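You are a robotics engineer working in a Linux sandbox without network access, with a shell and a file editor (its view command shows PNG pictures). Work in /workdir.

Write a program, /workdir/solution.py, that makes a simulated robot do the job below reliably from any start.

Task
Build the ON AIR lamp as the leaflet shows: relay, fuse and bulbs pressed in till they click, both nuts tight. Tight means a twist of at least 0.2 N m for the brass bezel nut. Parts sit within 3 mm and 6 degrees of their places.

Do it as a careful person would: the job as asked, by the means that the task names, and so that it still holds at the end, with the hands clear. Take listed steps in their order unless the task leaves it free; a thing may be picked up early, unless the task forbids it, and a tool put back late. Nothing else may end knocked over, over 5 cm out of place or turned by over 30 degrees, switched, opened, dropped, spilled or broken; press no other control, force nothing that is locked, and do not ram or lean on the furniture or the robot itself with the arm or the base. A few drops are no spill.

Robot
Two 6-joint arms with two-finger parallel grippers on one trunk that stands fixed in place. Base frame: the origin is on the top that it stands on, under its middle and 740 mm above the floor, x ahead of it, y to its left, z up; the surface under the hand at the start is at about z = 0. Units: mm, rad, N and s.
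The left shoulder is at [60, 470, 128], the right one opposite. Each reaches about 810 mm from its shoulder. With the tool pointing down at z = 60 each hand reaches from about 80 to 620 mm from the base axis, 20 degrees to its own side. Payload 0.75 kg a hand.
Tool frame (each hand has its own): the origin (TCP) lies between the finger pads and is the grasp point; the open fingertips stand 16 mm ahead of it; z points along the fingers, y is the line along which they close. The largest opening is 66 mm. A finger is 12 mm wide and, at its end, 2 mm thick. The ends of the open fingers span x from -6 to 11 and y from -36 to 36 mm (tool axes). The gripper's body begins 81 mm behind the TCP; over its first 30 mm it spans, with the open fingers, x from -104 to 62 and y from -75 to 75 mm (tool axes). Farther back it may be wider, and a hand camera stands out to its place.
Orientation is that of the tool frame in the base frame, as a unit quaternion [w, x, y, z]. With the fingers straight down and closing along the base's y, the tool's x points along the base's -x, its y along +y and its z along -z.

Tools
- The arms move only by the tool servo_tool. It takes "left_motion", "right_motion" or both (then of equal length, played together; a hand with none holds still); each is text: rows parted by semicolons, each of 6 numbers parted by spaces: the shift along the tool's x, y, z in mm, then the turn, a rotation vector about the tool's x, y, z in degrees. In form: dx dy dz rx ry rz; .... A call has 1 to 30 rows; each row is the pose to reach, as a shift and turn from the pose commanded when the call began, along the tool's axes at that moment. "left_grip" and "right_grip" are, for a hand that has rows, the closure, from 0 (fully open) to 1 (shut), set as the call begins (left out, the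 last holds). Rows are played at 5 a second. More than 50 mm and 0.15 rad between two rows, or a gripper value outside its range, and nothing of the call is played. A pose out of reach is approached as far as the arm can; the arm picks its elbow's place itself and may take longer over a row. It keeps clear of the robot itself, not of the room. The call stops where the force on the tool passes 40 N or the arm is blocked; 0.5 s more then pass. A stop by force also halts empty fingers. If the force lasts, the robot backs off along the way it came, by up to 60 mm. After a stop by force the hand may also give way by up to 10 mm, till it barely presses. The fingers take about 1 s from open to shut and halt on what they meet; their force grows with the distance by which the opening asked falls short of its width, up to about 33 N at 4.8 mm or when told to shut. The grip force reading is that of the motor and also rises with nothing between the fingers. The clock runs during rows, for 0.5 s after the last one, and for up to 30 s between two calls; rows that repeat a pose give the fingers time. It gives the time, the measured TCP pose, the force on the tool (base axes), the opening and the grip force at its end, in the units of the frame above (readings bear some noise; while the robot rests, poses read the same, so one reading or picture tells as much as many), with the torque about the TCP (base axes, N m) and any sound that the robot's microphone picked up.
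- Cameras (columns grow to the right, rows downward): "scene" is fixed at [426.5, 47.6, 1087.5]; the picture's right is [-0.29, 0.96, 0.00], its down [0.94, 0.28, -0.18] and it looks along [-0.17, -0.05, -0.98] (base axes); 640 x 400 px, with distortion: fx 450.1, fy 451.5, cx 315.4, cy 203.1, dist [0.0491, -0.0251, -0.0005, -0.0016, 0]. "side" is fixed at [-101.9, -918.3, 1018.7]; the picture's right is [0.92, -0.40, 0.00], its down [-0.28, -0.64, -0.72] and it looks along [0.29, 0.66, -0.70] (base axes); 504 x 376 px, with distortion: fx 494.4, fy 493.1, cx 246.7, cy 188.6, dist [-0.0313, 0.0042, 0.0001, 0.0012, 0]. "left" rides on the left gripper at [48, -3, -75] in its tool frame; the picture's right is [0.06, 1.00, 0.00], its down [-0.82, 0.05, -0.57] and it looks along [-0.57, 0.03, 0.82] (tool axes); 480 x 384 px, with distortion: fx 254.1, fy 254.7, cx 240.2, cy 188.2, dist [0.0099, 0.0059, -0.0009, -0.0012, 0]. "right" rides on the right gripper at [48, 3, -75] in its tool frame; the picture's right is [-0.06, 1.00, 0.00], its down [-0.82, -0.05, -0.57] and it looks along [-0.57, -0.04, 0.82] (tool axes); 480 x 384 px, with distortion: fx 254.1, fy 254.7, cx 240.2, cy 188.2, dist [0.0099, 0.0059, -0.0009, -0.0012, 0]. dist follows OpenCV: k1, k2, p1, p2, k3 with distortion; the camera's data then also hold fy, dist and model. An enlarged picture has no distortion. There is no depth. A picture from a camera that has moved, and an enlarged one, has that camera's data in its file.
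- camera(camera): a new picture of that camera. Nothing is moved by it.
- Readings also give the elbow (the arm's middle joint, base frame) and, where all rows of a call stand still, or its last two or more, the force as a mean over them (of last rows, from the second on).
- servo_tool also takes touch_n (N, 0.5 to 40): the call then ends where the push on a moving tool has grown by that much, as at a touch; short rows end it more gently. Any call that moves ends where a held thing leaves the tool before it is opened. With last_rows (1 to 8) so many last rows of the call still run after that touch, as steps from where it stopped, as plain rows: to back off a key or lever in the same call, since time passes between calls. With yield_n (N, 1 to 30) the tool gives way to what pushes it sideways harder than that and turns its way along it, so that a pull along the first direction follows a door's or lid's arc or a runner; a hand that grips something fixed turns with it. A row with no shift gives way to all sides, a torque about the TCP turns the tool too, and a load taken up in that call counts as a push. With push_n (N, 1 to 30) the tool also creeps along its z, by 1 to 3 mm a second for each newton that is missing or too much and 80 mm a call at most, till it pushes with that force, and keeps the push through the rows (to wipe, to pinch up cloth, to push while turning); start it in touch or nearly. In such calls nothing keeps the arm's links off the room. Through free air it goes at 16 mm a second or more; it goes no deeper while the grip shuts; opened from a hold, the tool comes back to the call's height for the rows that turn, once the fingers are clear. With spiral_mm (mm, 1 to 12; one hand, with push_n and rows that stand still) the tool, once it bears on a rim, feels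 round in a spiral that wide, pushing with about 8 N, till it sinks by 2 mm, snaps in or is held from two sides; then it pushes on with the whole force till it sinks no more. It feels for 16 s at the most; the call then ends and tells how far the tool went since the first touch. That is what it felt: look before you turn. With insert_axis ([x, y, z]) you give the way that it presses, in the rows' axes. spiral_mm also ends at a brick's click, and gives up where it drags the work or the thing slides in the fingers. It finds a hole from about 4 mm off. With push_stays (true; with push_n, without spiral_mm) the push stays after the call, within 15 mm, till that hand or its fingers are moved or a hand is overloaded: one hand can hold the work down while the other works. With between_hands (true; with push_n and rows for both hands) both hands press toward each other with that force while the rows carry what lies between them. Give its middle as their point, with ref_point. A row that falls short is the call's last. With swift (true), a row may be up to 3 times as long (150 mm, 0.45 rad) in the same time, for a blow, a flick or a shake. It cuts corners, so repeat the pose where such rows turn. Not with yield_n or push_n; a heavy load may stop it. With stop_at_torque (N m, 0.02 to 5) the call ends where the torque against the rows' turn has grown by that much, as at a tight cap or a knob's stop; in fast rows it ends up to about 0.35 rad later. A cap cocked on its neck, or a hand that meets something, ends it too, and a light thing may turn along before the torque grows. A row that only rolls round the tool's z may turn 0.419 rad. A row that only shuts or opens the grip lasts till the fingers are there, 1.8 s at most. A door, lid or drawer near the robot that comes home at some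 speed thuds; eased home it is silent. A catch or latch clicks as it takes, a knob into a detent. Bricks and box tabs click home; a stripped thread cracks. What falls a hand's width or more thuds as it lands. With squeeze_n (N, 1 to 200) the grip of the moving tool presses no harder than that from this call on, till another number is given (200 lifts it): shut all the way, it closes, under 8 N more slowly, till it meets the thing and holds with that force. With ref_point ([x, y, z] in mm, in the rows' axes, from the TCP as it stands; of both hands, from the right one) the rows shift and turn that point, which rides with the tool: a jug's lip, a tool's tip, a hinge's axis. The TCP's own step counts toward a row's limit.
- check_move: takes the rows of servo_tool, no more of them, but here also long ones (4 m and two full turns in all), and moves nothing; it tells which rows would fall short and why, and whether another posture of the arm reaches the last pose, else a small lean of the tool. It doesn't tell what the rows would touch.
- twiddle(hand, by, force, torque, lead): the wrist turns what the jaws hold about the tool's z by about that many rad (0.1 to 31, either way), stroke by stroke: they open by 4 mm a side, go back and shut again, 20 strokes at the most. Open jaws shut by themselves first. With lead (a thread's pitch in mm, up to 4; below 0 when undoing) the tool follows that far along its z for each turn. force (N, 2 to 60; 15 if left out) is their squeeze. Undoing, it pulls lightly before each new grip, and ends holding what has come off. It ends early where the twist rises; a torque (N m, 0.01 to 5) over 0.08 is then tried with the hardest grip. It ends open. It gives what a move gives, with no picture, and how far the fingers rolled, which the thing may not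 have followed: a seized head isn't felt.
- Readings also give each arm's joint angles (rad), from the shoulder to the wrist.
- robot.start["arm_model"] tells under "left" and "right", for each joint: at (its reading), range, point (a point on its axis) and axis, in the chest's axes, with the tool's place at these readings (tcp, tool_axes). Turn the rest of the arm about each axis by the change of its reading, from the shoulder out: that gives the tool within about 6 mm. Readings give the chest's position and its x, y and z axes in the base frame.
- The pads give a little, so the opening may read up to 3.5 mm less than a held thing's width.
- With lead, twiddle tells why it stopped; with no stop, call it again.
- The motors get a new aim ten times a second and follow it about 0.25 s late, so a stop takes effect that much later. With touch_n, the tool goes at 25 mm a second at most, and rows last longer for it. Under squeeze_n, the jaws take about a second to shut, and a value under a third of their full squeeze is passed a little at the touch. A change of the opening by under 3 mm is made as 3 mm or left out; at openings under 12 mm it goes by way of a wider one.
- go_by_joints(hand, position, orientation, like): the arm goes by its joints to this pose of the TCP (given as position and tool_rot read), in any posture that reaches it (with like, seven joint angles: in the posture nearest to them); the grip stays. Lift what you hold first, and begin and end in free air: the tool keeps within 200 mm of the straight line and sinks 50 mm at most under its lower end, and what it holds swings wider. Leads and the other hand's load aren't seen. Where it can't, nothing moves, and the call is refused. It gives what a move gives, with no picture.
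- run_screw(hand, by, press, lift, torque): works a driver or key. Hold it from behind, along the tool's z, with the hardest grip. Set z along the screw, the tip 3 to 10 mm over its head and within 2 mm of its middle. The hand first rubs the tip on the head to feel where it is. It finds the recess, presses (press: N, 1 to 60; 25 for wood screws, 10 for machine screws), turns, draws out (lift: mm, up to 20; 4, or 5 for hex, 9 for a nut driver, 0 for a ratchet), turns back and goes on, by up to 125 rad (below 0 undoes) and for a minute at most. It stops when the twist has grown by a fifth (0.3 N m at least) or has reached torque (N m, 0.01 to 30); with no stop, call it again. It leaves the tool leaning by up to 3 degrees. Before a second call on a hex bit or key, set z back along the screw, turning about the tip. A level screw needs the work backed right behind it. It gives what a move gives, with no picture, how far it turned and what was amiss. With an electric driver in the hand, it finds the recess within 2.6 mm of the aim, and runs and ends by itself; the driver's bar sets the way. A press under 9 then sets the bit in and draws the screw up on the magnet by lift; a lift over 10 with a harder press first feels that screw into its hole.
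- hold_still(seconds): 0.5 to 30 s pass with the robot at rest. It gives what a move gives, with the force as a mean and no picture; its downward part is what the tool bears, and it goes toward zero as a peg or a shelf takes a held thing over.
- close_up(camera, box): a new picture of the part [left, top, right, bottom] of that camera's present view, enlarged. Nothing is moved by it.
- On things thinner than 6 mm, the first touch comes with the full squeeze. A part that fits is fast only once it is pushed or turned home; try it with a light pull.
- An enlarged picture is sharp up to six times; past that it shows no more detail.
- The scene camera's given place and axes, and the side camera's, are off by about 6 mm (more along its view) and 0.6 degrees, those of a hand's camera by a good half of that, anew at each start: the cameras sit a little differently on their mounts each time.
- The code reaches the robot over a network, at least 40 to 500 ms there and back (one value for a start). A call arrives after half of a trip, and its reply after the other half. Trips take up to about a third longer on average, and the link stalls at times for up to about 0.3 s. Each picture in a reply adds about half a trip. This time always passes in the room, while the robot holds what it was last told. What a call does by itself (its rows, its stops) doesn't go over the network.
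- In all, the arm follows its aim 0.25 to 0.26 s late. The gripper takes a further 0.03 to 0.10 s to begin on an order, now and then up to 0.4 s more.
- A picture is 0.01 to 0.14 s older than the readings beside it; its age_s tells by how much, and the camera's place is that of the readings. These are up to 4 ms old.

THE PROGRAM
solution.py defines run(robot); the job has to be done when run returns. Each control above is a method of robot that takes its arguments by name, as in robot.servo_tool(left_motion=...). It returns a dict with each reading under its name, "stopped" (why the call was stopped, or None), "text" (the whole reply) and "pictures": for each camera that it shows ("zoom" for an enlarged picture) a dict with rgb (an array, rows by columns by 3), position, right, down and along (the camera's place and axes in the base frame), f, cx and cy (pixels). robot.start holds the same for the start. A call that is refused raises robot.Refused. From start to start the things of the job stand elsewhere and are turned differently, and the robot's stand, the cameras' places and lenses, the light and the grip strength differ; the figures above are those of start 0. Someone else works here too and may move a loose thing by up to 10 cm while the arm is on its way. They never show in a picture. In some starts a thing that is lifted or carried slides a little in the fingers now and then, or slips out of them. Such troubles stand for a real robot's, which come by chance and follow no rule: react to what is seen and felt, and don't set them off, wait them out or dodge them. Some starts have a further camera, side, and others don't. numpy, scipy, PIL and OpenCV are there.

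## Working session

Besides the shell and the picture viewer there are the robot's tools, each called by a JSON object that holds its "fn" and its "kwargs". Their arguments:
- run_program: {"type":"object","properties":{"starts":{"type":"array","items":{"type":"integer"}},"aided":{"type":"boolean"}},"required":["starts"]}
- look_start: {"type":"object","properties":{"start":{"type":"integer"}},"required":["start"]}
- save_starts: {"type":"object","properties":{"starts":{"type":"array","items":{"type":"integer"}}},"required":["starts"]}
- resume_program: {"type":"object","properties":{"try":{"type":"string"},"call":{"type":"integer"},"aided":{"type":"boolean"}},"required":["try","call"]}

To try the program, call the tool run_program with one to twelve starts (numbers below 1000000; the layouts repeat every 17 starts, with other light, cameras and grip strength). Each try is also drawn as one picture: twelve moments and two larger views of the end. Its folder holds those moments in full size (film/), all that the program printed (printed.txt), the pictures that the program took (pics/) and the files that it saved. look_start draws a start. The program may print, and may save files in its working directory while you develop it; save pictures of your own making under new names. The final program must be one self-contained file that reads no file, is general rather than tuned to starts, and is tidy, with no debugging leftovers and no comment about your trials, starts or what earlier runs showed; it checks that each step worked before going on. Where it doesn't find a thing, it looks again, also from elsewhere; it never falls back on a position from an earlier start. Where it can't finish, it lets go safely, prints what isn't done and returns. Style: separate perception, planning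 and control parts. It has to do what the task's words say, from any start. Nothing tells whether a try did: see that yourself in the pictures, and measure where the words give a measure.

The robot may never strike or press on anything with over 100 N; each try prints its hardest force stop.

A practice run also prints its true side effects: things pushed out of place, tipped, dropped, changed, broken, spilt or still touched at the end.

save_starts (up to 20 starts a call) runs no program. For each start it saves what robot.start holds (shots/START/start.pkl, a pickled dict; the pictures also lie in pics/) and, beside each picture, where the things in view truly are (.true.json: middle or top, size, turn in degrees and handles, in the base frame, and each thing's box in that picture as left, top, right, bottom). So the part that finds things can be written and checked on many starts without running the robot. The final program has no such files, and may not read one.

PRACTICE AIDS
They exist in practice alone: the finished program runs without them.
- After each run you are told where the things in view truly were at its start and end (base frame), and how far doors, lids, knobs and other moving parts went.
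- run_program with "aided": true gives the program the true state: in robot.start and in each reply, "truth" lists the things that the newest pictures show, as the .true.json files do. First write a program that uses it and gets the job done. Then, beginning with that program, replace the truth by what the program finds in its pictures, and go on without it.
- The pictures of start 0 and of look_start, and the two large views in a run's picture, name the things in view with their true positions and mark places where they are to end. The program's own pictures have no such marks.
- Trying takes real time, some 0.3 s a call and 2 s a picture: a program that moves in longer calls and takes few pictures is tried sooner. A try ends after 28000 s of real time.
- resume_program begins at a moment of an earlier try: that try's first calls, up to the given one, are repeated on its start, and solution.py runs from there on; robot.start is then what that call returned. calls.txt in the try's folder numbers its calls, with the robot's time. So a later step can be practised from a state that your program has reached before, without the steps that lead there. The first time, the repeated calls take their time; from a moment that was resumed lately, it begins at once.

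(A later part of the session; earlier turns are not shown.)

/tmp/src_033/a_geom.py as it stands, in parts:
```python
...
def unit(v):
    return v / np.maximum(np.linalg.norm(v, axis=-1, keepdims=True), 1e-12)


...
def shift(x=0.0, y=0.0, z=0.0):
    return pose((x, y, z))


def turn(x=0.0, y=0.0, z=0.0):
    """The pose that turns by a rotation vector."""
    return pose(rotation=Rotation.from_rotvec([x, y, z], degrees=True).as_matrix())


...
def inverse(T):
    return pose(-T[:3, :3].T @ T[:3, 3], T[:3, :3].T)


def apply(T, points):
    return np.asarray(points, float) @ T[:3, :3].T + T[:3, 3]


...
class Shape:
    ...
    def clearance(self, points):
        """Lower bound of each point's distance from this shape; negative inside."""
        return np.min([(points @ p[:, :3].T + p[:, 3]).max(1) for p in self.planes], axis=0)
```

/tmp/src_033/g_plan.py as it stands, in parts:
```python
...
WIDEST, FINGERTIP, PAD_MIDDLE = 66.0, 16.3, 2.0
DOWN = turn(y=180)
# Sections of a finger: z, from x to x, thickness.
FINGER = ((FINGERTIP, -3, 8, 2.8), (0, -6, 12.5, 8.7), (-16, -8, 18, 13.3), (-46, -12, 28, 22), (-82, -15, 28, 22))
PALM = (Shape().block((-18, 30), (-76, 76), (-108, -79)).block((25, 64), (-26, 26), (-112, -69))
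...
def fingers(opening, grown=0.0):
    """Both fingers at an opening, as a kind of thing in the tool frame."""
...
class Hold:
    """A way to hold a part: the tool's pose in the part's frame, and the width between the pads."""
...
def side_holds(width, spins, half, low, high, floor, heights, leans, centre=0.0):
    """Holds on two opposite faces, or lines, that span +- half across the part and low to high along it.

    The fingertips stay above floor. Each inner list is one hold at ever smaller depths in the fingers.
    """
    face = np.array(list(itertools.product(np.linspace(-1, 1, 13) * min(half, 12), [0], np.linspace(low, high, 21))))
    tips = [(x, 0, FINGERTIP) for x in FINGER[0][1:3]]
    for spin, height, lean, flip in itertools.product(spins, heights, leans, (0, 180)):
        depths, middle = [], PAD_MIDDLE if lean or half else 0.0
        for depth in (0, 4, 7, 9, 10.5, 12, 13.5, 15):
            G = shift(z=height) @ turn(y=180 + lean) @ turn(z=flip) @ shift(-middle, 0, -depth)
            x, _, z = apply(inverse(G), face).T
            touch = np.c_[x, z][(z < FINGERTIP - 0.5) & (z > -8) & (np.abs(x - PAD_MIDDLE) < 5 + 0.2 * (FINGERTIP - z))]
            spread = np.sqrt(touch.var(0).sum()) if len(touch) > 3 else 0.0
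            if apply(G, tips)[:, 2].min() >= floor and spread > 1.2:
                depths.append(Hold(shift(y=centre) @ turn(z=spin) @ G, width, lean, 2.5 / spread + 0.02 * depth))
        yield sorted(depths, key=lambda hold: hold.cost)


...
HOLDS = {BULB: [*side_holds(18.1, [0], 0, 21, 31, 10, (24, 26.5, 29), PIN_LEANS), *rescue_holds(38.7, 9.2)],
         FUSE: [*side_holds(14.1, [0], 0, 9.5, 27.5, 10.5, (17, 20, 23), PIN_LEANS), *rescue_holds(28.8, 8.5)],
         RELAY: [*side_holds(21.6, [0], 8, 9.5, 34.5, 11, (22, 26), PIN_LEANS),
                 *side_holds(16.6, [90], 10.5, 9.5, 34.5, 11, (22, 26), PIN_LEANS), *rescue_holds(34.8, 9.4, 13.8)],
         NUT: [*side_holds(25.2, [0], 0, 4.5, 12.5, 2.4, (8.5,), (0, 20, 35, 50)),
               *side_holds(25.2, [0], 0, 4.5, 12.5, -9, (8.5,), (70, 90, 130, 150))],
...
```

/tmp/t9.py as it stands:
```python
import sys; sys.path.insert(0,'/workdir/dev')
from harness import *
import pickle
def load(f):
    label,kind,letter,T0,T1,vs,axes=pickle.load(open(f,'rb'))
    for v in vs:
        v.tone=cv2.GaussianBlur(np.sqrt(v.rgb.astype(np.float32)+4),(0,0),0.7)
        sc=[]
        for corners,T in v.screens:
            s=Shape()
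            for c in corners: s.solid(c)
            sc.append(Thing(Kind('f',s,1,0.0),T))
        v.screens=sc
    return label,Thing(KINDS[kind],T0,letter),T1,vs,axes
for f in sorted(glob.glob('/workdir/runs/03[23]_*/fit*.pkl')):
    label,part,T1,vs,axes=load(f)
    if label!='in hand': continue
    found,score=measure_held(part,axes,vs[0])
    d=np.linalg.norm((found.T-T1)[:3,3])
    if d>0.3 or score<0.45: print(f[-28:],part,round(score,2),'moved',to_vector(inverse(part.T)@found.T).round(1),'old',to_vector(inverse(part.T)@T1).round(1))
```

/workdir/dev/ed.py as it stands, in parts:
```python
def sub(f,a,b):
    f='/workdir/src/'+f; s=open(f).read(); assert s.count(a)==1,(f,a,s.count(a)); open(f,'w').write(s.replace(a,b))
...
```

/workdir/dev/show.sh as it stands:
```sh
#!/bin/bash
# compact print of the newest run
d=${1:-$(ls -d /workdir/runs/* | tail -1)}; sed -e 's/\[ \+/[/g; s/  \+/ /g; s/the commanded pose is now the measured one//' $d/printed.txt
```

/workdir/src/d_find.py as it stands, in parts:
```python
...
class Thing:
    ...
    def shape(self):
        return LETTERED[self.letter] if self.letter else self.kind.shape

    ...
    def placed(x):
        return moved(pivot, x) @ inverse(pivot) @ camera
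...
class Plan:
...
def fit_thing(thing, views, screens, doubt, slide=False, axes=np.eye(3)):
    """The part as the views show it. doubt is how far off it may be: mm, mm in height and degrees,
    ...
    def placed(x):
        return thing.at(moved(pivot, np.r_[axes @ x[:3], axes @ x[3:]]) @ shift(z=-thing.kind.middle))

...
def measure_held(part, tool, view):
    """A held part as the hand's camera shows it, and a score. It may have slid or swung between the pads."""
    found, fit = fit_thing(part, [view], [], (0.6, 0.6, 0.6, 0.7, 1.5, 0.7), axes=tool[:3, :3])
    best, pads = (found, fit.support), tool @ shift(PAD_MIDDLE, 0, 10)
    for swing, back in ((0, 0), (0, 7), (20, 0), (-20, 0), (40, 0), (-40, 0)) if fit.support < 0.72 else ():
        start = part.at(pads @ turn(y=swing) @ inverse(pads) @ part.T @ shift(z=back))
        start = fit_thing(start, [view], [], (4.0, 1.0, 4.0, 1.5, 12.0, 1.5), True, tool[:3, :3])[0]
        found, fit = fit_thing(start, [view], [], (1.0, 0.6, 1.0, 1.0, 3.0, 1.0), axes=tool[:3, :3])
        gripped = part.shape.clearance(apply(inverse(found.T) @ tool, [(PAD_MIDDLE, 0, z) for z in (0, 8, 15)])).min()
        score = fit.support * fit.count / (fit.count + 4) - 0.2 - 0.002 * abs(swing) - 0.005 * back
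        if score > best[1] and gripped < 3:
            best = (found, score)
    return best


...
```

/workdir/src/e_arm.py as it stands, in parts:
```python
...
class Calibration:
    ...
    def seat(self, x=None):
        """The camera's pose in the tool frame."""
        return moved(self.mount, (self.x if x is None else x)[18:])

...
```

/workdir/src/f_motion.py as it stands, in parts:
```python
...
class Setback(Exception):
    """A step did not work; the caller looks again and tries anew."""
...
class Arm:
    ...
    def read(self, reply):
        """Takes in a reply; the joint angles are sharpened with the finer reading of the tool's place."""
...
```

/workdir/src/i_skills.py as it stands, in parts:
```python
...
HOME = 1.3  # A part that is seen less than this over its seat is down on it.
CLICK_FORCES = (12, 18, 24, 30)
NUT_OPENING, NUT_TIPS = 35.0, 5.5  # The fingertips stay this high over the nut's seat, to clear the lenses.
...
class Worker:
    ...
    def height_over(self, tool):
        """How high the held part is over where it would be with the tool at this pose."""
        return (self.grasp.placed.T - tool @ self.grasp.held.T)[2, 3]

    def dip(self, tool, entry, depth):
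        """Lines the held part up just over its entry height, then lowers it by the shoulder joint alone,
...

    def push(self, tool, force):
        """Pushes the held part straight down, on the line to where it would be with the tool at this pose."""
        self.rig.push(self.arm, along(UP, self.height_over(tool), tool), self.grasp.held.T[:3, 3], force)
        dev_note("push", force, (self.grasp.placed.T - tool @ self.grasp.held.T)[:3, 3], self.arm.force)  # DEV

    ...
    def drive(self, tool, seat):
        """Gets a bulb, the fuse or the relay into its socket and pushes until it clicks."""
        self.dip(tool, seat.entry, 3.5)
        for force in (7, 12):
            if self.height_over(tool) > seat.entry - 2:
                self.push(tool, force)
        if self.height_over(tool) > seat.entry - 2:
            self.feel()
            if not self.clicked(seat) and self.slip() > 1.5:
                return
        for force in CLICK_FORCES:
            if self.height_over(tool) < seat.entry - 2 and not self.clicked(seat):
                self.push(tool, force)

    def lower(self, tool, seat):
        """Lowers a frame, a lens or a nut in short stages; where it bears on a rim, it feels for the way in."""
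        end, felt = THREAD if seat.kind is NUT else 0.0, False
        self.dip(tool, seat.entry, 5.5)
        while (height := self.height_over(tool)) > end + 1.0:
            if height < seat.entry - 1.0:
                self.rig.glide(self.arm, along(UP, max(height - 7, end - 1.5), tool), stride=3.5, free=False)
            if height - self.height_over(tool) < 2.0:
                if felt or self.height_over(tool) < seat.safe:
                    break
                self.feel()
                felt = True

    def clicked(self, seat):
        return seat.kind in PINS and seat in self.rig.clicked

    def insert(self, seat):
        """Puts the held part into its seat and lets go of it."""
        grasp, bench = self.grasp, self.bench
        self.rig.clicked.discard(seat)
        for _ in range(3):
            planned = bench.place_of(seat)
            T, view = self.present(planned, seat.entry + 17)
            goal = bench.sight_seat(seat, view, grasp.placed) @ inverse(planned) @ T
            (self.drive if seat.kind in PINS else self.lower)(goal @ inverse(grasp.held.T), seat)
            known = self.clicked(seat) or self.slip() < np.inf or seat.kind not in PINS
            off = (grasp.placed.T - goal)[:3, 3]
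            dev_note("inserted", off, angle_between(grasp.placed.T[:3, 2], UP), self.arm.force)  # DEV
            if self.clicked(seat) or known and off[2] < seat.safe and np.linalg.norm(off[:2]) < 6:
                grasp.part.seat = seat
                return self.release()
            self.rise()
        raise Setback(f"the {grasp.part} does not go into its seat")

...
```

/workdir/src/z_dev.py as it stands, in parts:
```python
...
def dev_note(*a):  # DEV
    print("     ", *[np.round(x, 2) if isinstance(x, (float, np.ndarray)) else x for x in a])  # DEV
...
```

```bash
cd /workdir; bash dev/show.sh runs/034_start57 | grep -B48 -A30 "does not go into" | cut -c1-200
```

```text
 push 7 [0.93 -1.73 8.81] [0.9 1.6 10. ]
 push 12 [1.03 -1.6 8.77] [0. 3. 16.5]
 [524 servo_tool] the left tool went since the first touch: [-0.9, 1.6, -7.3] | stopped in row 3 (left hand): it sank and bears again, or is held from two sides;  
 resume True [0.03 -0.15 -0.01]
 #27 in hand bulb score 0.76 moved [0. -0.1 -0. ] [0. 0.2 -0.1] 
 push 12 [-0.35 -0.02 1.08] [-1.5 3.1 18.9]
 [529 servo_tool] heard: snap 
 push 18 [-0.45 0.07 0.03] [-1.2 5.1 22.9]
 inserted [-0.55 -0.03 0.03] 0.65 [-1.2 5.1 22.9]
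 seat [-0.05 0.13] 0.97 286
 #28 inspect bulb score 0.85 moved [-0. 0. 0.6] [0.3 0.6 0. ] cal 0.3/0.07(0.98,368)
 height 0.62 
ck 286 SEAT bulb [0. -72.] t=543
 #29 examine bulb score 0.86 moved [0.1 -0. 0.2] [-0.2 -0.7 -2.8] cal 0.2/0.03(0.98,128)
 plan bulb: right lean 65B w18.1 gap 4 G[23.8 0. 23.6] cost 1.7+1.1+1.4 
 #30 hover bulb score 0.79 moved [-0. 0.1 -0. ] [-0. -0. 0.1] cal 0.5/0.08(0.95,140)
 grasp off [-0.38 0.73 0.21] closed 16.4 18.1
 #31 in hand bulb score 0.76 moved [-0.3 -0. -0.1] [0. 0.3 -0.1] cal 0.5/0.10(0.93,164)
 #32 in hand bulb score 0.91 moved [-0. 0. -0.] [0. 0. -0.1] cal 0.8/0.16(0.98,198)
 seat [0.1 -0.16] 0.98 342
 lined up 1.53 12 sunk -1.21 [1.75 0.05] [-1.3 -5.2 8.7]
 push 7 [2.2 0.72 9.2 ] [1.6 2.9 9.2]
 push 12 [1.95 0.54 9.16] [1.3 -0.1 15.7]
 [640 servo_tool] the right tool went since the first touch: [-3.3, -2.0, -4.9] 
 resume True [0.03 -0.13 0. ]
 #33 in hand bulb score 0.66 moved [-3.8 0.2 -2.8] [-0.3 -10.8 0.5] 
 #34 in hand bulb score 0.94 moved [0. 0. -0.] [-0. 0. 0.] 
 inserted [1.34 0.54 8.79] 9.5 [0. 0.9 -0.7]
 #35 in hand bulb score 0.89 moved [0.1 -0. -0. ] [0. 0.1 -0. ] cal 0.5/0.11(0.97,237)
 seat [-0.02 -0. ] 0.99 363
 lined up 0.43 8 sunk -1.03 [-0.05 1.69] [-2.1 -6.2 8.9]
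 push 7 [0.36 1.93 9.06] [1. 0.4 8.9]
 push 12 [0.44 1.85 9.19] [1.2 1.1 13.6]
 [677 servo_tool] the right tool went since the first touch: [-0.1, -0.6, -3.1] 
 resume True [-0.08 0.02 -0.09]
 #36 in hand bulb score 0.71 moved [-2.3 -0.1 -2.5] [0.2 -1.9 -0.3] 
 #37 in hand bulb score 0.95 moved [0. 0. -0.] [0. 0.1 -0.1] 
 inserted [0.4 0.85 9.18] 1.02 [-0.6 -2.1 -0.6]
 #38 in hand bulb score 0.87 moved [-0. 0.1 0. ] [-0. -0.1 0.1] cal 0.5/0.01(0.98,243)
 seat [0.25 0.24] 1.0 369
 lined up 0.33 8 sunk -1.08 [1.29 1.11] [-1. -7.3 7.7]
 push 7 [1.54 1.55 9. ] [0.5 1.3 9.5]
 push 12 [1.55 1.6 9.06] [0. 0.9 13.7]
 [711 servo_tool] the right tool went since the first touch: [-2.1, -1.5, -7.5] | stopped in row 3 (right hand): it sank and bears again, or is held from two sides;  
 resume True [0. -0.05 -0.01]
 #39 in hand bulb score 0.47 moved [-7.3 0.3 0.1] [-0.1 16.3 0.2] 
 #40 in hand bulb score 0.67 moved [0. -0. 0.] [-0. -0.2 0. ] 
 inserted [-3.65 -1.17 8.17] 17.47 [-1.6 -0.7 -1. ]
Setback: the bulb does not go into its seat.
ck 391 frame base 0.7 [-0.37 0.05 1.29 0.02 1.38 -0. ]
 frame grid 0.92 [0.05 0.01 -0.01 -0.09 -0. 0.01]
 frame bezel 0.98 [0.11 -0. 0.14 -0.2 -0.2 0. ]
 survey: gr[110,,,0] be[203,,,0] A[-107,,218] O[,,,9,-392] N[,-40,-256] I[131,370] R[-60,368] nu[,130,-389] nu[,255,-327] bu[,,56,-332] bu[199,440] bu[,255,-208]
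SEAT bulb [0. -72.] t=740
 #41 examine bulb score 0.84 moved [0.3 0.1 0.6] [-0. -0.5 0.4] cal 0.3/0.07(0.96,55)
 plan bulb: right lean 115B w18.1 gap 4 G[23.8 0. 4.9] cost 0.8+2.0+0.1 stopover [97. -217. 19.]
 #42 hover bulb score 0.85 moved [-0.1 -0. -0.1] [0.1 0.1 0.1] cal 0.4/0.09(0.99,86)
 grasp off [-0.6 0.17 0.16] closed 16.4 18.1
 #43 in hand bulb score 0.86 moved [0. 0.1 0. ] [-0. 0.1 -0. ] cal 0.5/0.09(0.96,98)
 #44 in hand bulb score 0.90 moved [0.1 -0. -0.1] [-0. 0.1 -0. ] cal 0.3/0.08(0.92,66)
 #45 examine bulb score 0.81 moved [1. 0.8 0.3] [-0.1 -0. 0.6] cal 0.2/0.09(0.98,91)
 plan bulb: right lean 45A w18.1 gap 7 G[-16.7 0. 29.2] cost 0.7+1.0+0.3 
 #46 hover bulb score 0.81 moved [-0.1 -0. 0. ] [0.2 0.1 -0.2] cal 0.1/0.09(0.94,139)
 grasp off [-0.04 0.61 0.11] closed 16.4 18.1
 #47 in hand bulb score 0.86 moved [0.2 -0. 0.1] [-0. 0. -0.] cal 0.1/0.04(0.95,59)
 #48 in hand bulb score 0.85 moved [0.1 0.1 0. ] [0. -0.2 0. ] cal 0.1/0.14(1.00,108)
 seat [0.11 -0. ] 1.0 177
 lined up 0.33 1 sunk 4.42 [-0.37 -0.55] [-1.1 -4.9 2. ]
 push 12 [-0.12 0.07 1.6 ] [-1.6 1.1 15.1]
 [865 servo_tool] heard: snap 
 push 18 [-0.19 -0.16 0.64] [-3. -0.8 22.8]
 inserted [-0.19 -0.16 0.64] 0.19 [-3. -0.8 22.8]
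 seat [-0.06 0.05] 0.98 406
 #49 inspect bulb score 0.81 moved [0.1 0.2 0.5] [-0.1 -0. 0. ] cal 0.4/0.15(0.97,238)
 height 0.51 
ck 466 SEAT bulb [0. 120.] t=877
 #50 examine bulb score 0.89 moved [-1.2 -0.3 0.6] [-1.6 -0.4 -14.1] cal 0.6/0.15(0.99,139)
 plan bulb: left lean 45A w18.1 gap 7 G[-16.7 0. 29.2] cost 0.3+1.0+0.2 
 #51 hover bulb score 0.86 moved [0.1 0. -0.1] [-0.3 -0.1 -0.3] cal 0.1/0.04(0.89,174)
```

```bash
cd /workdir; cp -r src /tmp/src_034; cat dev/ed.py; cat > /tmp/e1.py <<'E'
import sys; sys.path.insert(0,'/workdir/dev')
from ed import *
sub('i_skills.py','''    def push(self, tool, force):
''','''    def enter(self, tool, seat, depth):
        """Dips the held part into its seat; where it comes down beside its line and bears there, it is aimed anew."""
        aim = tool
        for _ in range(4):
            self.dip(aim, seat.entry, depth)
            miss = (self.grasp.placed.T - tool @ self.grasp.held.T)[:2, 3]
            if np.linalg.norm(miss) < 1.0 or self.height_over(tool) < seat.entry - 2:
                return
            dev_note("aimed anew", miss)  # DEV
            aim = shift(*-0.6 * miss) @ aim

    def push(self, tool, force):
''')
sub('i_skills.py','self.dip(tool, seat.entry, 3.5)','self.enter(tool, seat, 3.5)')
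sub('i_skills.py','self.dip(tool, seat.entry, 5.5)','self.enter(tool, seat, 5.5)')
sub('i_skills.py','if self.height_over(tool) < seat.entry - 2 and not self.clicked(seat):','if -TOO_DEEP < self.height_over(tool) < seat.entry - 2 and not self.clicked(seat):')
sub('i_skills.py','known and off[2] < seat.safe and','known and -TOO_DEEP < off[2] < seat.safe and')
sub('i_skills.py','''CLICK_FORCES =''','''TOO_DEEP = 3.0  # A held part that seems this far under its seat has moved in the fingers.
CLICK_FORCES =''')
sub('d_find.py','''    for swing, back in ((0, 0), (0, 7), (20, 0), (-20, 0), (40, 0), (-40, 0)) if fit.support < 0.72 else ():''',
'''    slips = [(0, 0), (0, 7)] + [(side * swing, 0) for swing in (20, 40, 65, 90) for side in (1, -1)]
    for swing, back in slips if fit.support < 0.72 else ():''')
sub('d_find.py','0.2 - 0.002 * abs(swing)','0.2 - 0.002 * min(abs(swing), 40)')
E
python /tmp/e1.py; python dev/build.py dev; sed -i 's/03\[23\]_/03[234]_/' /tmp/t9.py; time python /tmp/t9.py
```

```text
def sub(f,a,b):
    f='/workdir/src/'+f; s=open(f).read(); assert s.count(a)==1,(f,a,s.count(a)); open(f,'w').write(s.replace(a,b))
def cut(f,a,b,new):
    """replace from a up to (not including) b"""
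    f='/workdir/src/'+f; s=open(f).read(); assert s.count(a)==1,(f,a,s.count(a)); i=s.index(a); j=len(s) if b is None else s.index(b,i+1)
    open(f,'w').write(s[:i]+new+s[j:])
/runs/032_start12/fit049.pkl grid 0.31 moved [ 0.2 -0.2 -0.5 -0.1 -0.1 -0.2] old [ 0.2 -0.2 -0.5 -0.1 -0.1 -0.2]
/runs/032_start12/fit087.pkl bezel 0.43 moved [ 1.4  0.5  3.5  1.8 -2.   0.7] old [ 0.6  0.7 -3.   0.6 -1.2 -0. ]
/runs/032_start12/fit088.pkl bezel 0.41 moved [-0.2 -0.2 -0.  -0.2 -0.2  0.1] old [-0.2 -0.2 -0.  -0.2 -0.2  0.1]
/runs/032_start12/fit089.pkl bezel 0.44 moved [ 0.3 -0.2  0.3  0.2 -0.2  0.5] old [ 0.3 -0.2  0.3  0.2 -0.2  0.5]
/runs/032_start15/fit021.pkl bulb 0.42 moved [-1.4 -0.3 -1.1  0.1 -1.   0. ] old [-1.4 -0.3 -1.1  0.1 -1.   0. ]
/runs/032_start16/fit111.pkl bezel 0.72 moved [ 0.   0.   0.6  2.1 -0.4 -0.2] old [-0.2  0.2  0.2  0.9  0.   0.3]
/runs/032_start16/fit113.pkl bezel 0.73 moved [ 0.   0.1  0.6  2.4 -0.1  0.1] old [-0.3 -0.9 -0.  -0.2  1.7  1.1]
/runs/033_start34/fit019.pkl bulb 0.37 moved [-1.2 -0.1 11.   0.2  0.  -0. ] old [-3.9  0.2  3.9  0.3  5.6 -0. ]
/runs/033_start47/fit009.pkl fuse 0.44 moved [-0.6  0.1  1.9 -0.1  0.2  0. ] old [-0.6  0.1  1.9 -0.1  0.2  0. ]
/runs/034_start60/fit081.pkl lens I 0.43 moved [ 0.1 -0.4 -0.1 -0.6  0.  -0. ] old [ 0.1 -0.4 -0.1 -0.6  0.  -0. ]
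real	1m34.594s
user	1m33.978s
sys	0m0.411s
```

```bash
cd /workdir; cat > /tmp/t10.py <<'E'
exec(open('/tmp/t9.py').read().split('for f in sorted')[0])
for n in (37,39,40,41):
    label,part,T1,vs,tool=load('/workdir/runs/034_start65/fit%03d.pkl'%n); view=vs[0]
    found, fit = fit_thing(part, [view], [], (0.6, 0.6, 0.6, 0.7, 1.5, 0.7), axes=tool[:3, :3])
    print(n,'first',round(fit.support,2),fit.count, (inverse(tool)@part.T)[:3,2].round(2),(inverse(tool)@part.T)[:3,3].round(1))
    pads=tool @ shift(PAD_MIDDLE, 0, 10)
    for swing in (0,20,-20,40,-40,65,-65,90,-90):
        start = part.at(pads @ turn(y=swing) @ inverse(pads) @ part.T)
        start = fit_thing(start, [view], [], (4.0, 1.0, 4.0, 1.5, 12.0, 1.5), True, tool[:3, :3])[0]
        found, fit = fit_thing(start, [view], [], (1.0, 0.6, 1.0, 1.0, 3.0, 1.0), axes=tool[:3, :3])
        gripped = part.shape.clearance(apply(inverse(found.T) @ tool, [(PAD_MIDDLE, 0, z) for z in (0, 8, 15)])).min()
        print('  ',swing,round(fit.support,2),fit.count,round(gripped,1),(inverse(tool)@found.T)[:3,2].round(2),(inverse(tool)@found.T)[:3,3].round(1))
E
python /tmp/t10.py; cat src/b_vision.py
```

```text
37 first 0.47 34 [ 0.57  0.   -0.82] [-14.1  -0.   33.2]
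   0 0.82 33 -6.6 [ 0.57  0.   -0.82] [-15.2  -0.1  34.8]
   20 0.95 38 -7.8 [ 0.24  0.   -0.97] [-4.5  0.1 38. ]
   -20 0.44 63 -8.8 [ 0.89  0.   -0.46] [-24.1  -0.1  21.7]
   40 0.41 59 -6.1 [ 0.02  0.   -1.  ] [-1.4  0.2 36.6]
   -40 0.49 74 -7.5 [ 0.96 -0.   -0.29] [-26.7  -0.1  17.8]
   65 0.51 79 -6.6 [-0.54  0.   -0.84] [13.2 -0.1 29.6]
   -65 0.52 86 -6.8 [0.97 0.   0.23] [-21.7  -0.2   7.2]
   90 0.31 108 -7.3 [-0.84  0.   -0.54] [27.4  0.2 25.7]
   -90 0.47 91 -5.7 [0.85 0.   0.53] [-26.5  -0.2  -7.7]
39 first 0.62 39 [ 0.24  0.   -0.97] [-4.5  0.2 37.9]
   0 0.81 42 -7.6 [ 0.2   0.   -0.98] [-2.6  0.3 36.9]
   20 0.53 73 -8.3 [-0.09  0.01 -1.  ] [ 4.1  0.1 37.8]
   -20 0.69 35 -8.2 [ 0.54  0.   -0.84] [-14.4   0.3  32.9]
   40 0.45 80 -8.0 [-0.37 -0.   -0.93] [11.1  0.8 37.2]
   -40 0.82 49 -7.0 [ 0.79  0.01 -0.61] [-19.5   0.1  29.2]
   65 0.28 99 -6.8 [-0.84  0.   -0.54] [24.4  0.2 26.7]
   -65 0.53 77 -6.1 [ 0.98  0.   -0.22] [-23.5   0.1  17.8]
   90 0.23 111 -8.5 [-0.93  0.   -0.37] [29.3  0.2 18.5]
   -90 0.29 82 -7.6 [0.96 0.   0.28] [-24.    0.3   5.9]
40 first 0.33 39 [ 0.24  0.   -0.97] [-4.3  0.2 37.9]
   0 0.87 38 -6.3 [ 0.21  0.   -0.98] [-1.  -0.  37.2]
   20 0.62 71 -7.6 [-0.09  0.01 -1.  ] [ 5.9 -0.1 37.8]
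   -20 0.56 36 -7.8 [ 0.61  0.   -0.8 ] [-12.2   0.2  34.2]
   40 0.44 85 -7.9 [-0.45  0.   -0.89] [14.   0.  34.2]
   -40 0.62 65 -6.3 [ 0.88  0.   -0.48] [-20.2   0.1  24.1]
   65 0.5 96 -8.1 [-0.69  0.   -0.72] [20.6 -0.  28.6]
   -65 0.47 76 -6.0 [ 0.99  0.   -0.16] [-25.2   0.1  15.5]
   90 0.22 126 -7.3 [-0.97  0.   -0.25] [31.   0.1 16.9]
   -90 0.63 81 -8.4 [0.98 0.01 0.18] [-22.9   0.1   4. ]
41 first 0.63 38 [ 0.21  0.   -0.98] [-1.  -0.  37.2]
   0 0.51 49 -5.4 [ 0.15  0.01 -0.99] [ 2.  -0.8 38.3]
   20 0.7 57 -6.4 [ 0.03  0.02 -1.  ] [ 3.6 -0.8 37. ]
   -20 0.61 36 -6.5 [ 0.52  0.   -0.86] [-9.1  0.2 34.6]
   40 0.47 87 -7.6 [-0.47  0.   -0.88] [15.6  0.4 30.9]
   -40 0.52 65 -6.1 [ 0.87  0.   -0.49] [-20.    0.2  24.3]
   65 0.31 105 -7.2 [-0.76  0.   -0.65] [23.9  0.2 24.4]
   -65 0.6 77 -6.4 [ 0.99  0.   -0.12] [-24.8   0.2  13.9]
   90 0.22 141 -8.8 [-1.    0.   -0.04] [29.   0.   8.9]
   -90 0.75 85 -6.6 [0.98 0.01 0.2 ] [-24.   -0.3   5.2]


# ======================================================================================
# Perception, part 1: cameras and the fitting of shapes to the edges in their pictures.
# ======================================================================================

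EDGE_FAINT, EDGE_STRONG = 0.12, 0.5


class View:
    """One picture with its lens and the camera's pose."""

    def __init__(self, picture, T=None):
        raw = picture["rgb"]
        self.rgb = np.where(raw > 250, raw, np.minimum(raw * picture.get("gains", 1.0), 255)).astype(np.uint8)
        self.focal = np.array([picture["f"], picture.get("fy", picture["f"])], float)
        self.centre = np.array([picture["cx"], picture["cy"]], float)
        self.dist = np.array(picture.get("dist", np.zeros(5)), float)
        axes = np.stack([picture["right"], picture["down"], picture["along"]], 1)
        self.given = pose(picture["position"], Rotation.from_matrix(axes).as_matrix())
        self.T = self.given if T is None else T
        self.size = np.array(self.rgb.shape[1::-1])
        self.tone = cv2.GaussianBlur(np.sqrt(raw.astype(np.float32) + 4), (0, 0), 0.7)
        self.level, self.screens, self._maps = float(np.median(self.rgb[..., 1])), [], {}

    def pixels(self, local):
        """Pixels of points given in the camera's own frame."""
        x, y = (local[:, :2] / np.maximum(local[:, 2:], 1.0)).T
        k1, k2, p1, p2, k3 = self.dist
        r2 = x * x + y * y
        near = np.minimum(r2, 2.5)
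        gain = 1 + near * (k1 + near * (k2 + near * k3))
        return self.centre + self.focal * np.stack([x * gain + 2 * p1 * x * y + p2 * (r2 + 2 * x * x),
                                                    y * gain + p1 * (r2 + 2 * y * y) + 2 * p2 * x * y], 1)

    def project(self, points):
        return self.pixels(apply(inverse(self.T), np.atleast_2d(points)))

    def contains(self, pixels, margin=0.0):
        return ((pixels >= margin) & (pixels <= self.size - 1 - margin)).all(-1)

    def rays(self, pixels):
        K = np.array([[self.focal[0], 0, self.centre[0]], [0, self.focal[1], self.centre[1]], [0, 0, 1]])
        flat = cv2.undistortPoints(np.asarray(pixels, float).reshape(-1, 1, 2), K, self.dist).reshape(-1, 2)
        return unit(np.c_[flat, np.ones(len(flat))] @ self.T[:3, :3].T)

    def on_level(self, pixels, z):
        """The points at height z that these pixels show."""
        rays = self.rays(pixels)
        return self.T[:3, 3] + rays * ((z - self.T[2, 3]) / rays[:, 2])[:, None]

    def sample(self, pixels, image=None):
        image = self.tone if image is None else image
        pixels = np.asarray(pixels, np.float32)
        grid = pixels.reshape(-1, pixels.shape[-2], 2)
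        values = cv2.remap(image, grid[..., 0], grid[..., 1], cv2.INTER_LINEAR, borderMode=cv2.BORDER_REPLICATE)
        return values.reshape(pixels.shape[:-1] + image.shape[2:])

    def edge_maps(self, blur):
        """Edge strength for each of eight edge directions."""
        blur = round(2 * blur) / 2
        if blur not in self._maps:
            gx, gy = (cv2.Sobel(self.tone, cv2.CV_32F, *d, ksize=3) / 8 for d in ((1, 0), (0, 1)))
            xx, xy, yy = (gx * gx).sum(2), (gx * gy).sum(2), (gy * gy).sum(2)
            total = np.sqrt(xx + yy) + 1e-6
            strength = np.clip((total - EDGE_FAINT) / EDGE_STRONG, 0, 1)
            shares = [(c * c * xx + 2 * c * s * xy + s * s * yy) / total ** 2
                      for c, s, _ in ring(1, 0, sides=16)[:8]]
            self._maps[blur] = np.array([cv2.GaussianBlur((strength * (share ** 4 - 0.15)).astype(np.float32),
                                                          (0, 0), max(blur, 0.5)) for share in shares])
        return self._maps[blur]


def white_balance(picture):
    """Gains for a camera's three colours, taken from the mat: the greenest thing on the table before the robot."""
    view = View(picture)
    pixels = view.project(np.array([(x, y, MAT_TOP) for x in range(150, 551, 8) for y in range(-450, 451, 8)]))
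    pixels = pixels[view.contains(pixels)]
    if len(pixels) < 100:
        return np.ones(3)
    logs = np.log(view.sample(pixels[None], cv2.blur(view.rgb, (5, 5)))[0] + 3.0)
    tints = (logs - logs[:, 1:2])[logs[:, 1] >= np.quantile(logs[:, 1], 0.3)]
    return MAT_COLOUR / np.exp(np.median(tints[tints.sum(1) <= np.quantile(tints.sum(1), 0.25)], 0))


class Trace:
    """Points along the edges of a shape that one view should show."""

    def __init__(self, view, shape, relative, screens=(), spacing=4.0):
        """relative is the shape's pose in the camera's frame; screens are (shape, pose) pairs in that frame."""
        edges, eye = shape.edges, inverse(relative)[:3, 3]
        sight = unit(eye - (edges[:, :3] + edges[:, 3:6]) / 2)
        front_1, front_2 = (sight * edges[:, 6:9]).sum(1), (sight * edges[:, 9:12]).sum(1)
        outline = front_1 * front_2 < 0
        index = np.flatnonzero(np.choose(edges[:, 12].astype(int), [np.maximum(front_1, front_2) > 0.05, outline,
                                                                    np.minimum(front_1, front_2) > 0.15]))
        a, b = (apply(relative, edges[index, k:k + 3]) for k in (0, 3))
        length = np.linalg.norm(view.pixels(a) - view.pixels(b), axis=1) / spacing
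        count = np.minimum(length + (index * 0.618) % 1, 150).astype(int)
        self.index = np.repeat(index, count)
        self.share = np.concatenate([(np.arange(n) + 0.5) / n for n in count] + [np.zeros(0)])[:, None]
        self.view, self.points = view, self.points_on(shape)
        local = apply(relative, self.points)
        keep = (local[:, 2] > 20) & view.contains(view.pixels(local), 3)
        keep[keep] = ~shape.hides(eye, self.points[keep])
        for screen, T in screens:
            to_screen = inverse(T)
            keep[keep] = ~screen.hides(to_screen[:3, 3], apply(to_screen, local[keep]))
        self.index, self.share, self.points = self.index[keep], self.share[keep], self.points[keep]
        self.outline = outline[self.index]
        self.pixels = view.pixels(local[keep])
        ahead = self.points + 0.2 * unit(edges[self.index, 3:6] - edges[self.index, :3])
        self.along = unit(view.pixels(apply(relative, ahead)) - self.pixels)
        self.normal = self.along[:, ::-1] * [1, -1]

    def __len__(self):
        return len(self.points)

    def points_on(self, shape):
        edges = shape.edges[self.index]
        return edges[:, :3] + self.share * (edges[:, 3:6] - edges[:, :3])

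    def measure(self, reach):
        """For each point, the offset in pixels to the likeliest picture edge, and that edge's weight."""
        step = 0.5 if reach < 8 else 1.0
        offsets = np.arange(-reach - 2 * step, reach + 2.5 * step, step)
        line = self.pixels[:, None] + offsets[None, :, None] * self.normal[:, None]
        profile = sum(self.view.sample(line + s * self.along[:, None]) for s in (-1.5, 0, 1.5)) / 3
        slope = np.linalg.norm(profile[:, 2:] - profile[:, :-2], axis=2) / (2 * step)
        before, middle, after = slope[:, :-2], slope[:, 1:-1], slope[:, 2:]
        offsets = offsets[2:-2]
        peak = (middle >= before) & (middle > after)
        merit = peak * middle / (middle + EDGE_STRONG) * np.exp(-0.5 * (offsets / (0.7 * reach)) ** 2)
        rows, best = np.arange(len(self)), merit.argmax(1)
        before, middle, after = before[rows, best], middle[rows, best], after[rows, best]
        fine = 0.5 * (before - after) / np.minimum(before - 2 * middle + after, -1e-6)
        weight = peak[rows, best] * np.clip((middle - EDGE_FAINT) / EDGE_STRONG, 0, 1)
        return offsets[best] + step * np.clip(fine, -0.5, 0.5), weight


def best_slide(traces, maps, reach, stride):
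    """The slide in pixels that lays the traces best on the picture's edges, and its score."""
    pixels = np.round(np.vstack([t.pixels for t in traces])).astype(int)
    normal = np.vstack([t.normal for t in traces])
    bins = np.round(np.arctan2(normal[:, 1], normal[:, 0]) / (np.pi / 8)).astype(int) % 8
    reach = int(np.ceil(reach / stride)) * stride
    if not len(pixels):
        return np.zeros(2), 0.0
    low, high = pixels.min(0) - reach, pixels.max(0) + reach + 1
    size, inner = np.array(maps.shape[:0:-1]), np.maximum(low, 0)
    padded = np.pad(maps[:, inner[1]:high[1], inner[0]:high[0]],
                    [(0, 0)] + [(inner[k] - low[k], max(high[k] - size[k], 0)) for k in (1, 0)])
    score = np.zeros((2 * reach // stride + 1,) * 2, np.float32)
    for (u, v), k in zip(pixels - pixels.min(0), bins):
        score += padded[k, v:v + 2 * reach + 1:stride, u:u + 2 * reach + 1:stride]
    row, column = np.unravel_index(score.argmax(), score.shape)
    return np.array([column, row]) * stride - reach, float(score.max()) / len(pixels)


class Fit:
    """The result of fit_edges: the unknowns, their covariance and how well the edges agree."""

    def __init__(self, x, covariance, support, count):
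        self.x, self.covariance, self.support, self.count = x, covariance, support, count


def fit_edges(layout, spread, reaches, start=None, spacing=4.0):
    """Finds the unknowns x that lay shapes on picture edges.

    layout(x) lists (view, shape, its pose in that camera, screens); x is expected at 0 +- spread.
    reaches are the search widths in pixels, from the first round to the last.
    """
    spread = np.asarray(spread, float)
    x = np.zeros(len(spread)) if start is None else np.array(start, float)
    prior = np.diag(spread ** -2.0)
    normal_matrix, support, count = prior, 0.0, 0
    for reach in reaches:
        entries = layout(x)
        traces = [Trace(*entry, spacing=spacing) for entry in entries]
        used = [k for k, trace in enumerate(traces) if len(trace)]
        count = sum(len(trace) for trace in traces)
        if count < 12:
            return Fit(x, np.diag(spread ** 2), 0.0, count)
        offset, weight = (np.concatenate(part) for part in zip(*(traces[k].measure(reach) for k in used)))
        columns = []
        for nudge in np.eye(len(x)) * 0.01:
            nudged = layout(x + nudge)
            columns.append(np.concatenate([
                ((traces[k].view.pixels(apply(nudged[k][2], traces[k].points_on(nudged[k][1])))
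                  - traces[k].pixels) * traces[k].normal).sum(1) for k in used]) / 0.01)
        J, step = np.stack(columns, 1), np.zeros(len(x))
        for scale in (0.6, 0.4, 0.25, 0.25):
            width = max(scale * reach, 0.6)
            trust = weight / (1 + ((offset - J @ step) / width) ** 2) ** 2 / (3 * width) ** 2
            normal_matrix = J.T @ (J * trust[:, None]) + prior
            step = np.linalg.solve(normal_matrix, J.T @ (trust * offset) - prior @ x)
        x = x + step
        support = float(np.mean((weight > 0.15) & (np.abs(offset - J @ step) < max(0.55 * reach, 1.2))))
    return Fit(x, np.linalg.inv(normal_matrix), support, count)
```

```bash
cd /workdir; cp /tmp/src_034/d_find.py src/d_find.py; cat > /tmp/e2.py <<'E'
import sys; sys.path.insert(0,'/workdir/dev')
from ed import *
sub('g_plan.py','''DOWN = turn(y=180)
''','''DOWN = turn(y=180)
SIGHT = unit(np.array([-46.0, 0, 83]))  # The line along which the hand's camera sees a held part.
''')
sub('g_plan.py','''                depths.append(Hold(shift(y=centre) @ turn(z=spin) @ G, width, lean, 2.5 / spread + 0.02 * depth))
''','''                end_on = not half and high - low > 9 and G[2, :3] @ SIGHT < -0.98  # A swing would not show.
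                depths.append(Hold(shift(y=centre) @ turn(z=spin) @ G, width, lean,
                                   2.5 / spread + 0.02 * depth + 1.5 * end_on))
''')
sub('i_skills.py','''            if self.clicked(seat) or known and -TOO_DEEP < off[2] < seat.safe and np.linalg.norm(off[:2]) < 6:
''','''            if off[2] < -TOO_DEEP and not self.clicked(seat):
                raise Setback(f"the {grasp.part} has moved in the fingers")
            if self.clicked(seat) or known and off[2] < seat.safe and np.linalg.norm(off[:2]) < 6:
''')
E
python /tmp/e2.py; python dev/build.py dev; cat > /tmp/t11.py <<'E'
import sys; sys.path.insert(0,'/workdir/dev')
from harness import *
for k in (BULB,FUSE,NUT):
    print(k.name,sorted({(d[0].lean,round(d[0].cost,1)) for d in HOLDS[k] if d}))
E
python /tmp/t11.py; for s in 58 60 55 66; do echo == $s; bash dev/show.sh runs/034_start$s | grep -B7 -A4 "Setback" | cut -c1-200 | head -70; done
```

```text
bulb [(0, np.float64(0.8)), (0, np.float64(0.9)), (20, np.float64(0.8)), (20, np.float64(0.9)), (20, np.float64(2.3)), (20, np.float64(2.4)), (35, np.float64(0.8)), (35, np.float64(0.9)), (35, np.float64(2.3)), (35, np.float64(2.4)), (45, np.float64(0.8)), (45, np.float64(0.9)), (55, np.float64(0.8)), (55, np.float64(0.9)), (65, np.float64(0.8)), (90, np.float64(0.8)), (115, np.float64(0.8)), (140, np.float64(0.8)), (180, 2.5), (180, 3.0)]
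fuse [(0, np.float64(0.6)), (0, np.float64(0.7)), (20, np.float64(0.7)), (20, np.float64(0.8)), (20, np.float64(2.2)), (20, np.float64(2.3)), (35, np.float64(0.7)), (35, np.float64(0.9)), (35, np.float64(2.2)), (35, np.float64(2.3)), (45, np.float64(0.7)), (45, np.float64(0.8)), (45, np.float64(0.9)), (55, np.float64(0.7)), (55, np.float64(0.8)), (55, np.float64(1.0)), (55, np.float64(1.3)), (65, np.float64(0.6)), (65, np.float64(0.7)), (65, np.float64(0.9)), (65, np.float64(1.4)), (90, np.float64(0.5)), (90, np.float64(0.6)), (115, np.float64(0.5)), (115, np.float64(0.6)), (140, np.float64(0.5)), (180, 2.5), (180, 3.0)]
nut [(0, np.float64(1.2)), (20, np.float64(1.3)), (35, np.float64(1.5)), (50, np.float64(1.4)), (50, np.float64(1.9)), (70, np.float64(1.0)), (90, np.float64(1.0)), (130, np.float64(1.0)), (150, np.float64(1.0))]
== 58
 #3 in hand relay score 0.88 moved [-0.8 -0.1 -0.1] [0. -0.4 -0. ] cal 0.2/0.03(0.98,93)
 #4 in hand relay score 0.92 moved [-0.1 0. -0.3] [-0. -0.8 -0.1] cal 0.4/0.09(0.96,123)
 #5 examine relay score 0.95 moved [-0.4 -0.4 -0.5] [0. 0.5 -0. ] cal 0.5/0.10(0.94,364)
 plan relay: left lean 45A w21.6 gap 7 G[-16.4 0. 30.4] cost 0.6+0.7+0.6 
 #6 hover relay score 0.93 moved [-0. 0. 0.3] [0. 0.4 -0.2] cal 0.3/0.07(0.99,158)
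 grasp off [-0.18 -0.01 -0.55] closed 20.9 21.6
 #7 in hand relay score 0.69 moved [-1.8 0.1 0.3] [-0. -4.2 0.2] cal 0.3/0.07(0.99,148)
Setback: there is no free way for the arm.
ck 123 frame base 0.99 [-0.2 -0.03 0.37 0.09 0.52 -0.02]
 frame grid 1.0 [-0.04 -0.03 -0.21 -0.04 0.01 0.01]
 frame bezel 0.99 [-0.05 -0.03 -0.23 0.01 -0.09 0. ]
 survey: gr[110,,,0] be[203,,,0] A[,26,296] I[158,457] N[-113,-113] O[-108,-344] R[-113,,305] fu[,208,-193] nu[,234,-363] nu[,229,-245] re[109,300] bu[229,251] bu[,139,-331] bu[229,296] bu[,,98,-247] 
--
 [597 servo_tool] heard: snap 
 push 18 [-0.48 -0.06 0.08] [-3.1 3.4 22.3]
 inserted [-0.48 -0.06 0.08] 0.47 [-3.1 3.4 22.3]
 seat [0.07 -0.1 ] 0.97 332
 #27 inspect bulb score 0.82 moved [-0.1 -0.1 0.8] [0.4 0.5 0. ] cal 0.3/0.08(0.96,399)
 height 0.88 
ck 300 SEAT bulb [0. -72.] t=611
Setback: the bulb has been moved.
ck 308 frame base 0.91 [-0.26 -0.26 0.26 -0.02 0.54 0.01]
 frame grid 1.0 [-0.02 0. -0.02 -0. 0. 0. ]
 frame bezel 0.99 [-0. 0. 0.03 -0.04 -0.04 0.01]
 survey: gr[110,,,0] be[203,,,0] A[,26,296] I[158,457] N[-113,-113] O[-108,-344] R[-113,,305] nu[,234,-363] nu[,229,-245] bu[229,296] bu[,,98,-247] bu[,,58,-308]
== 60
 push 7 [0.14 -0.48 10.82] [0.6 -1.1 9.1]
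 push 12 [0.01 -0.4 10.83] [0. -4.5 13.3]
 [299 servo_tool] the left tool went since the first touch: [0.1, 0.8, 0.0] 
 resume True [0.06 -0.11 0.03]
 #9 in hand relay score 0.89 moved [0.1 0. -0.1] [0.1 0.2 -0.1] 
 #10 in hand relay score 0.88 moved [0. 0. -0.2] [0.1 -0.3 -0.1] 
 inserted [-0.41 0.12 11.28] 0.99 [-0.9 -1.1 -0.5]
Setback: the relay cannot be put down as it is held.
ck 143 frame base 0.97 [-0.15 0.31 1.15 0.13 -0.24 0.03]
 frame grid 1.0 [0.14 -0.07 -0.16 -0.02 -0. -0.01]
 frame bezel 0.98 [0.15 0.03 -0.08 -0.04 -0.13 -0.04]
 survey: gr[110,,,0] be[204,,-1] R[,13,329] I[188,446] A[-50,235] N[,-96,-150] fu[,143,-205] nu[,142,-319] nu[,227,-225] bu[239,295] bu[119,430] re[111,299] bu[,,61,-321] bu[,,73,-246] bu[130,362]
== 55
 resume True [-0.16 -0.25 0.07]
 frame base 0.96 [-0.29 -0.12 1.58 -0.16 -0.24 -0.03]
 frame grid 1.0 [-0.15 -0.11 0.76 -0.12 -0.04 -0.03]
 frame bezel 0.98 [0. 0. -0.23 -0.01 0.29 0.01]
 survey: gr[110,,,0] be[203,,,0] I[,70,442] A[,,5,262] N[,,25,-242] O[,-91,-387] R[-96,189] re[160,231] fu[,170,-225] nu[,233,-332] nu[,122,-376] bu[243,413] bu[,157,-328] bu[137,285] bu[,95,333] bu[,
 cal 9.6/4.33(0.97,586) cal 6.8/0.39(0.97,628) cal 5.2/0.72(0.95,447) cal 1.6/0.42(0.96,600) cal 0.7/0.12(0.97,224) cal 0.8/0.25(0.93,302) cal 0.4/0.17(0.99,162) cal 0.5/0.15(0.95,326) cal 2.2/2.60(0.
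 #1 examine relay score 0.25 moved [-0.2 0.3 -0.2] [1.2 2.8 1.7] cal 0.3/0.16(0.93,310)
Setback: the relay is not where it was seen.
ck 85 frame base 0.96 [-0.28 -0.12 1.67 -0.19 -0.35 -0.02]
 frame grid 1.0 [-0.05 0.02 0.01 0.05 -0.01 0.02]
 frame bezel 0.97 [0.16 0.04 -0.5 -0.04 -0.09 -0.02]
 survey: gr[110,,,0] be[203,,,0] I[,70,442] A[,,5,262] N[,,25,-242] O[,-91,-387] R[-96,189] fu[,170,-225] nu[,233,-332] nu[,122,-376] bu[243,413] re[185,214] bu[,154,-327] bu[,95,336] bu[,241,-281] bu
== 66
 seat [-0.06 -0.17] 0.98 145
 #97 inspect nut score 0.85 moved [0. -0. -0.1] [0.3 -0.2 0. ] cal 0.6/0.10(0.95,328)
 height -0.02 
ck 834 frame bezel 0.97 [-0.16 0.12 0.51 0.18 -0. 0.01]
 survey: nu[,125,-398]
SEAT nut [0. -158.] t=1497
 #98 examine nut score 0.41 moved [4.8 -8.2 -9.9] [48.8 -4.3 -4.5] cal 0.3/0.11(0.97,202)
Setback: the nut is not where it was seen.
ck 858 frame bezel 0.97 [-0.17 0.11 0.52 0.18 0.03 0.01]
 survey: 
 frame bezel 0.97 [-0.16 0.11 0.49 0.16 0.02 0. ]
 survey: 
```

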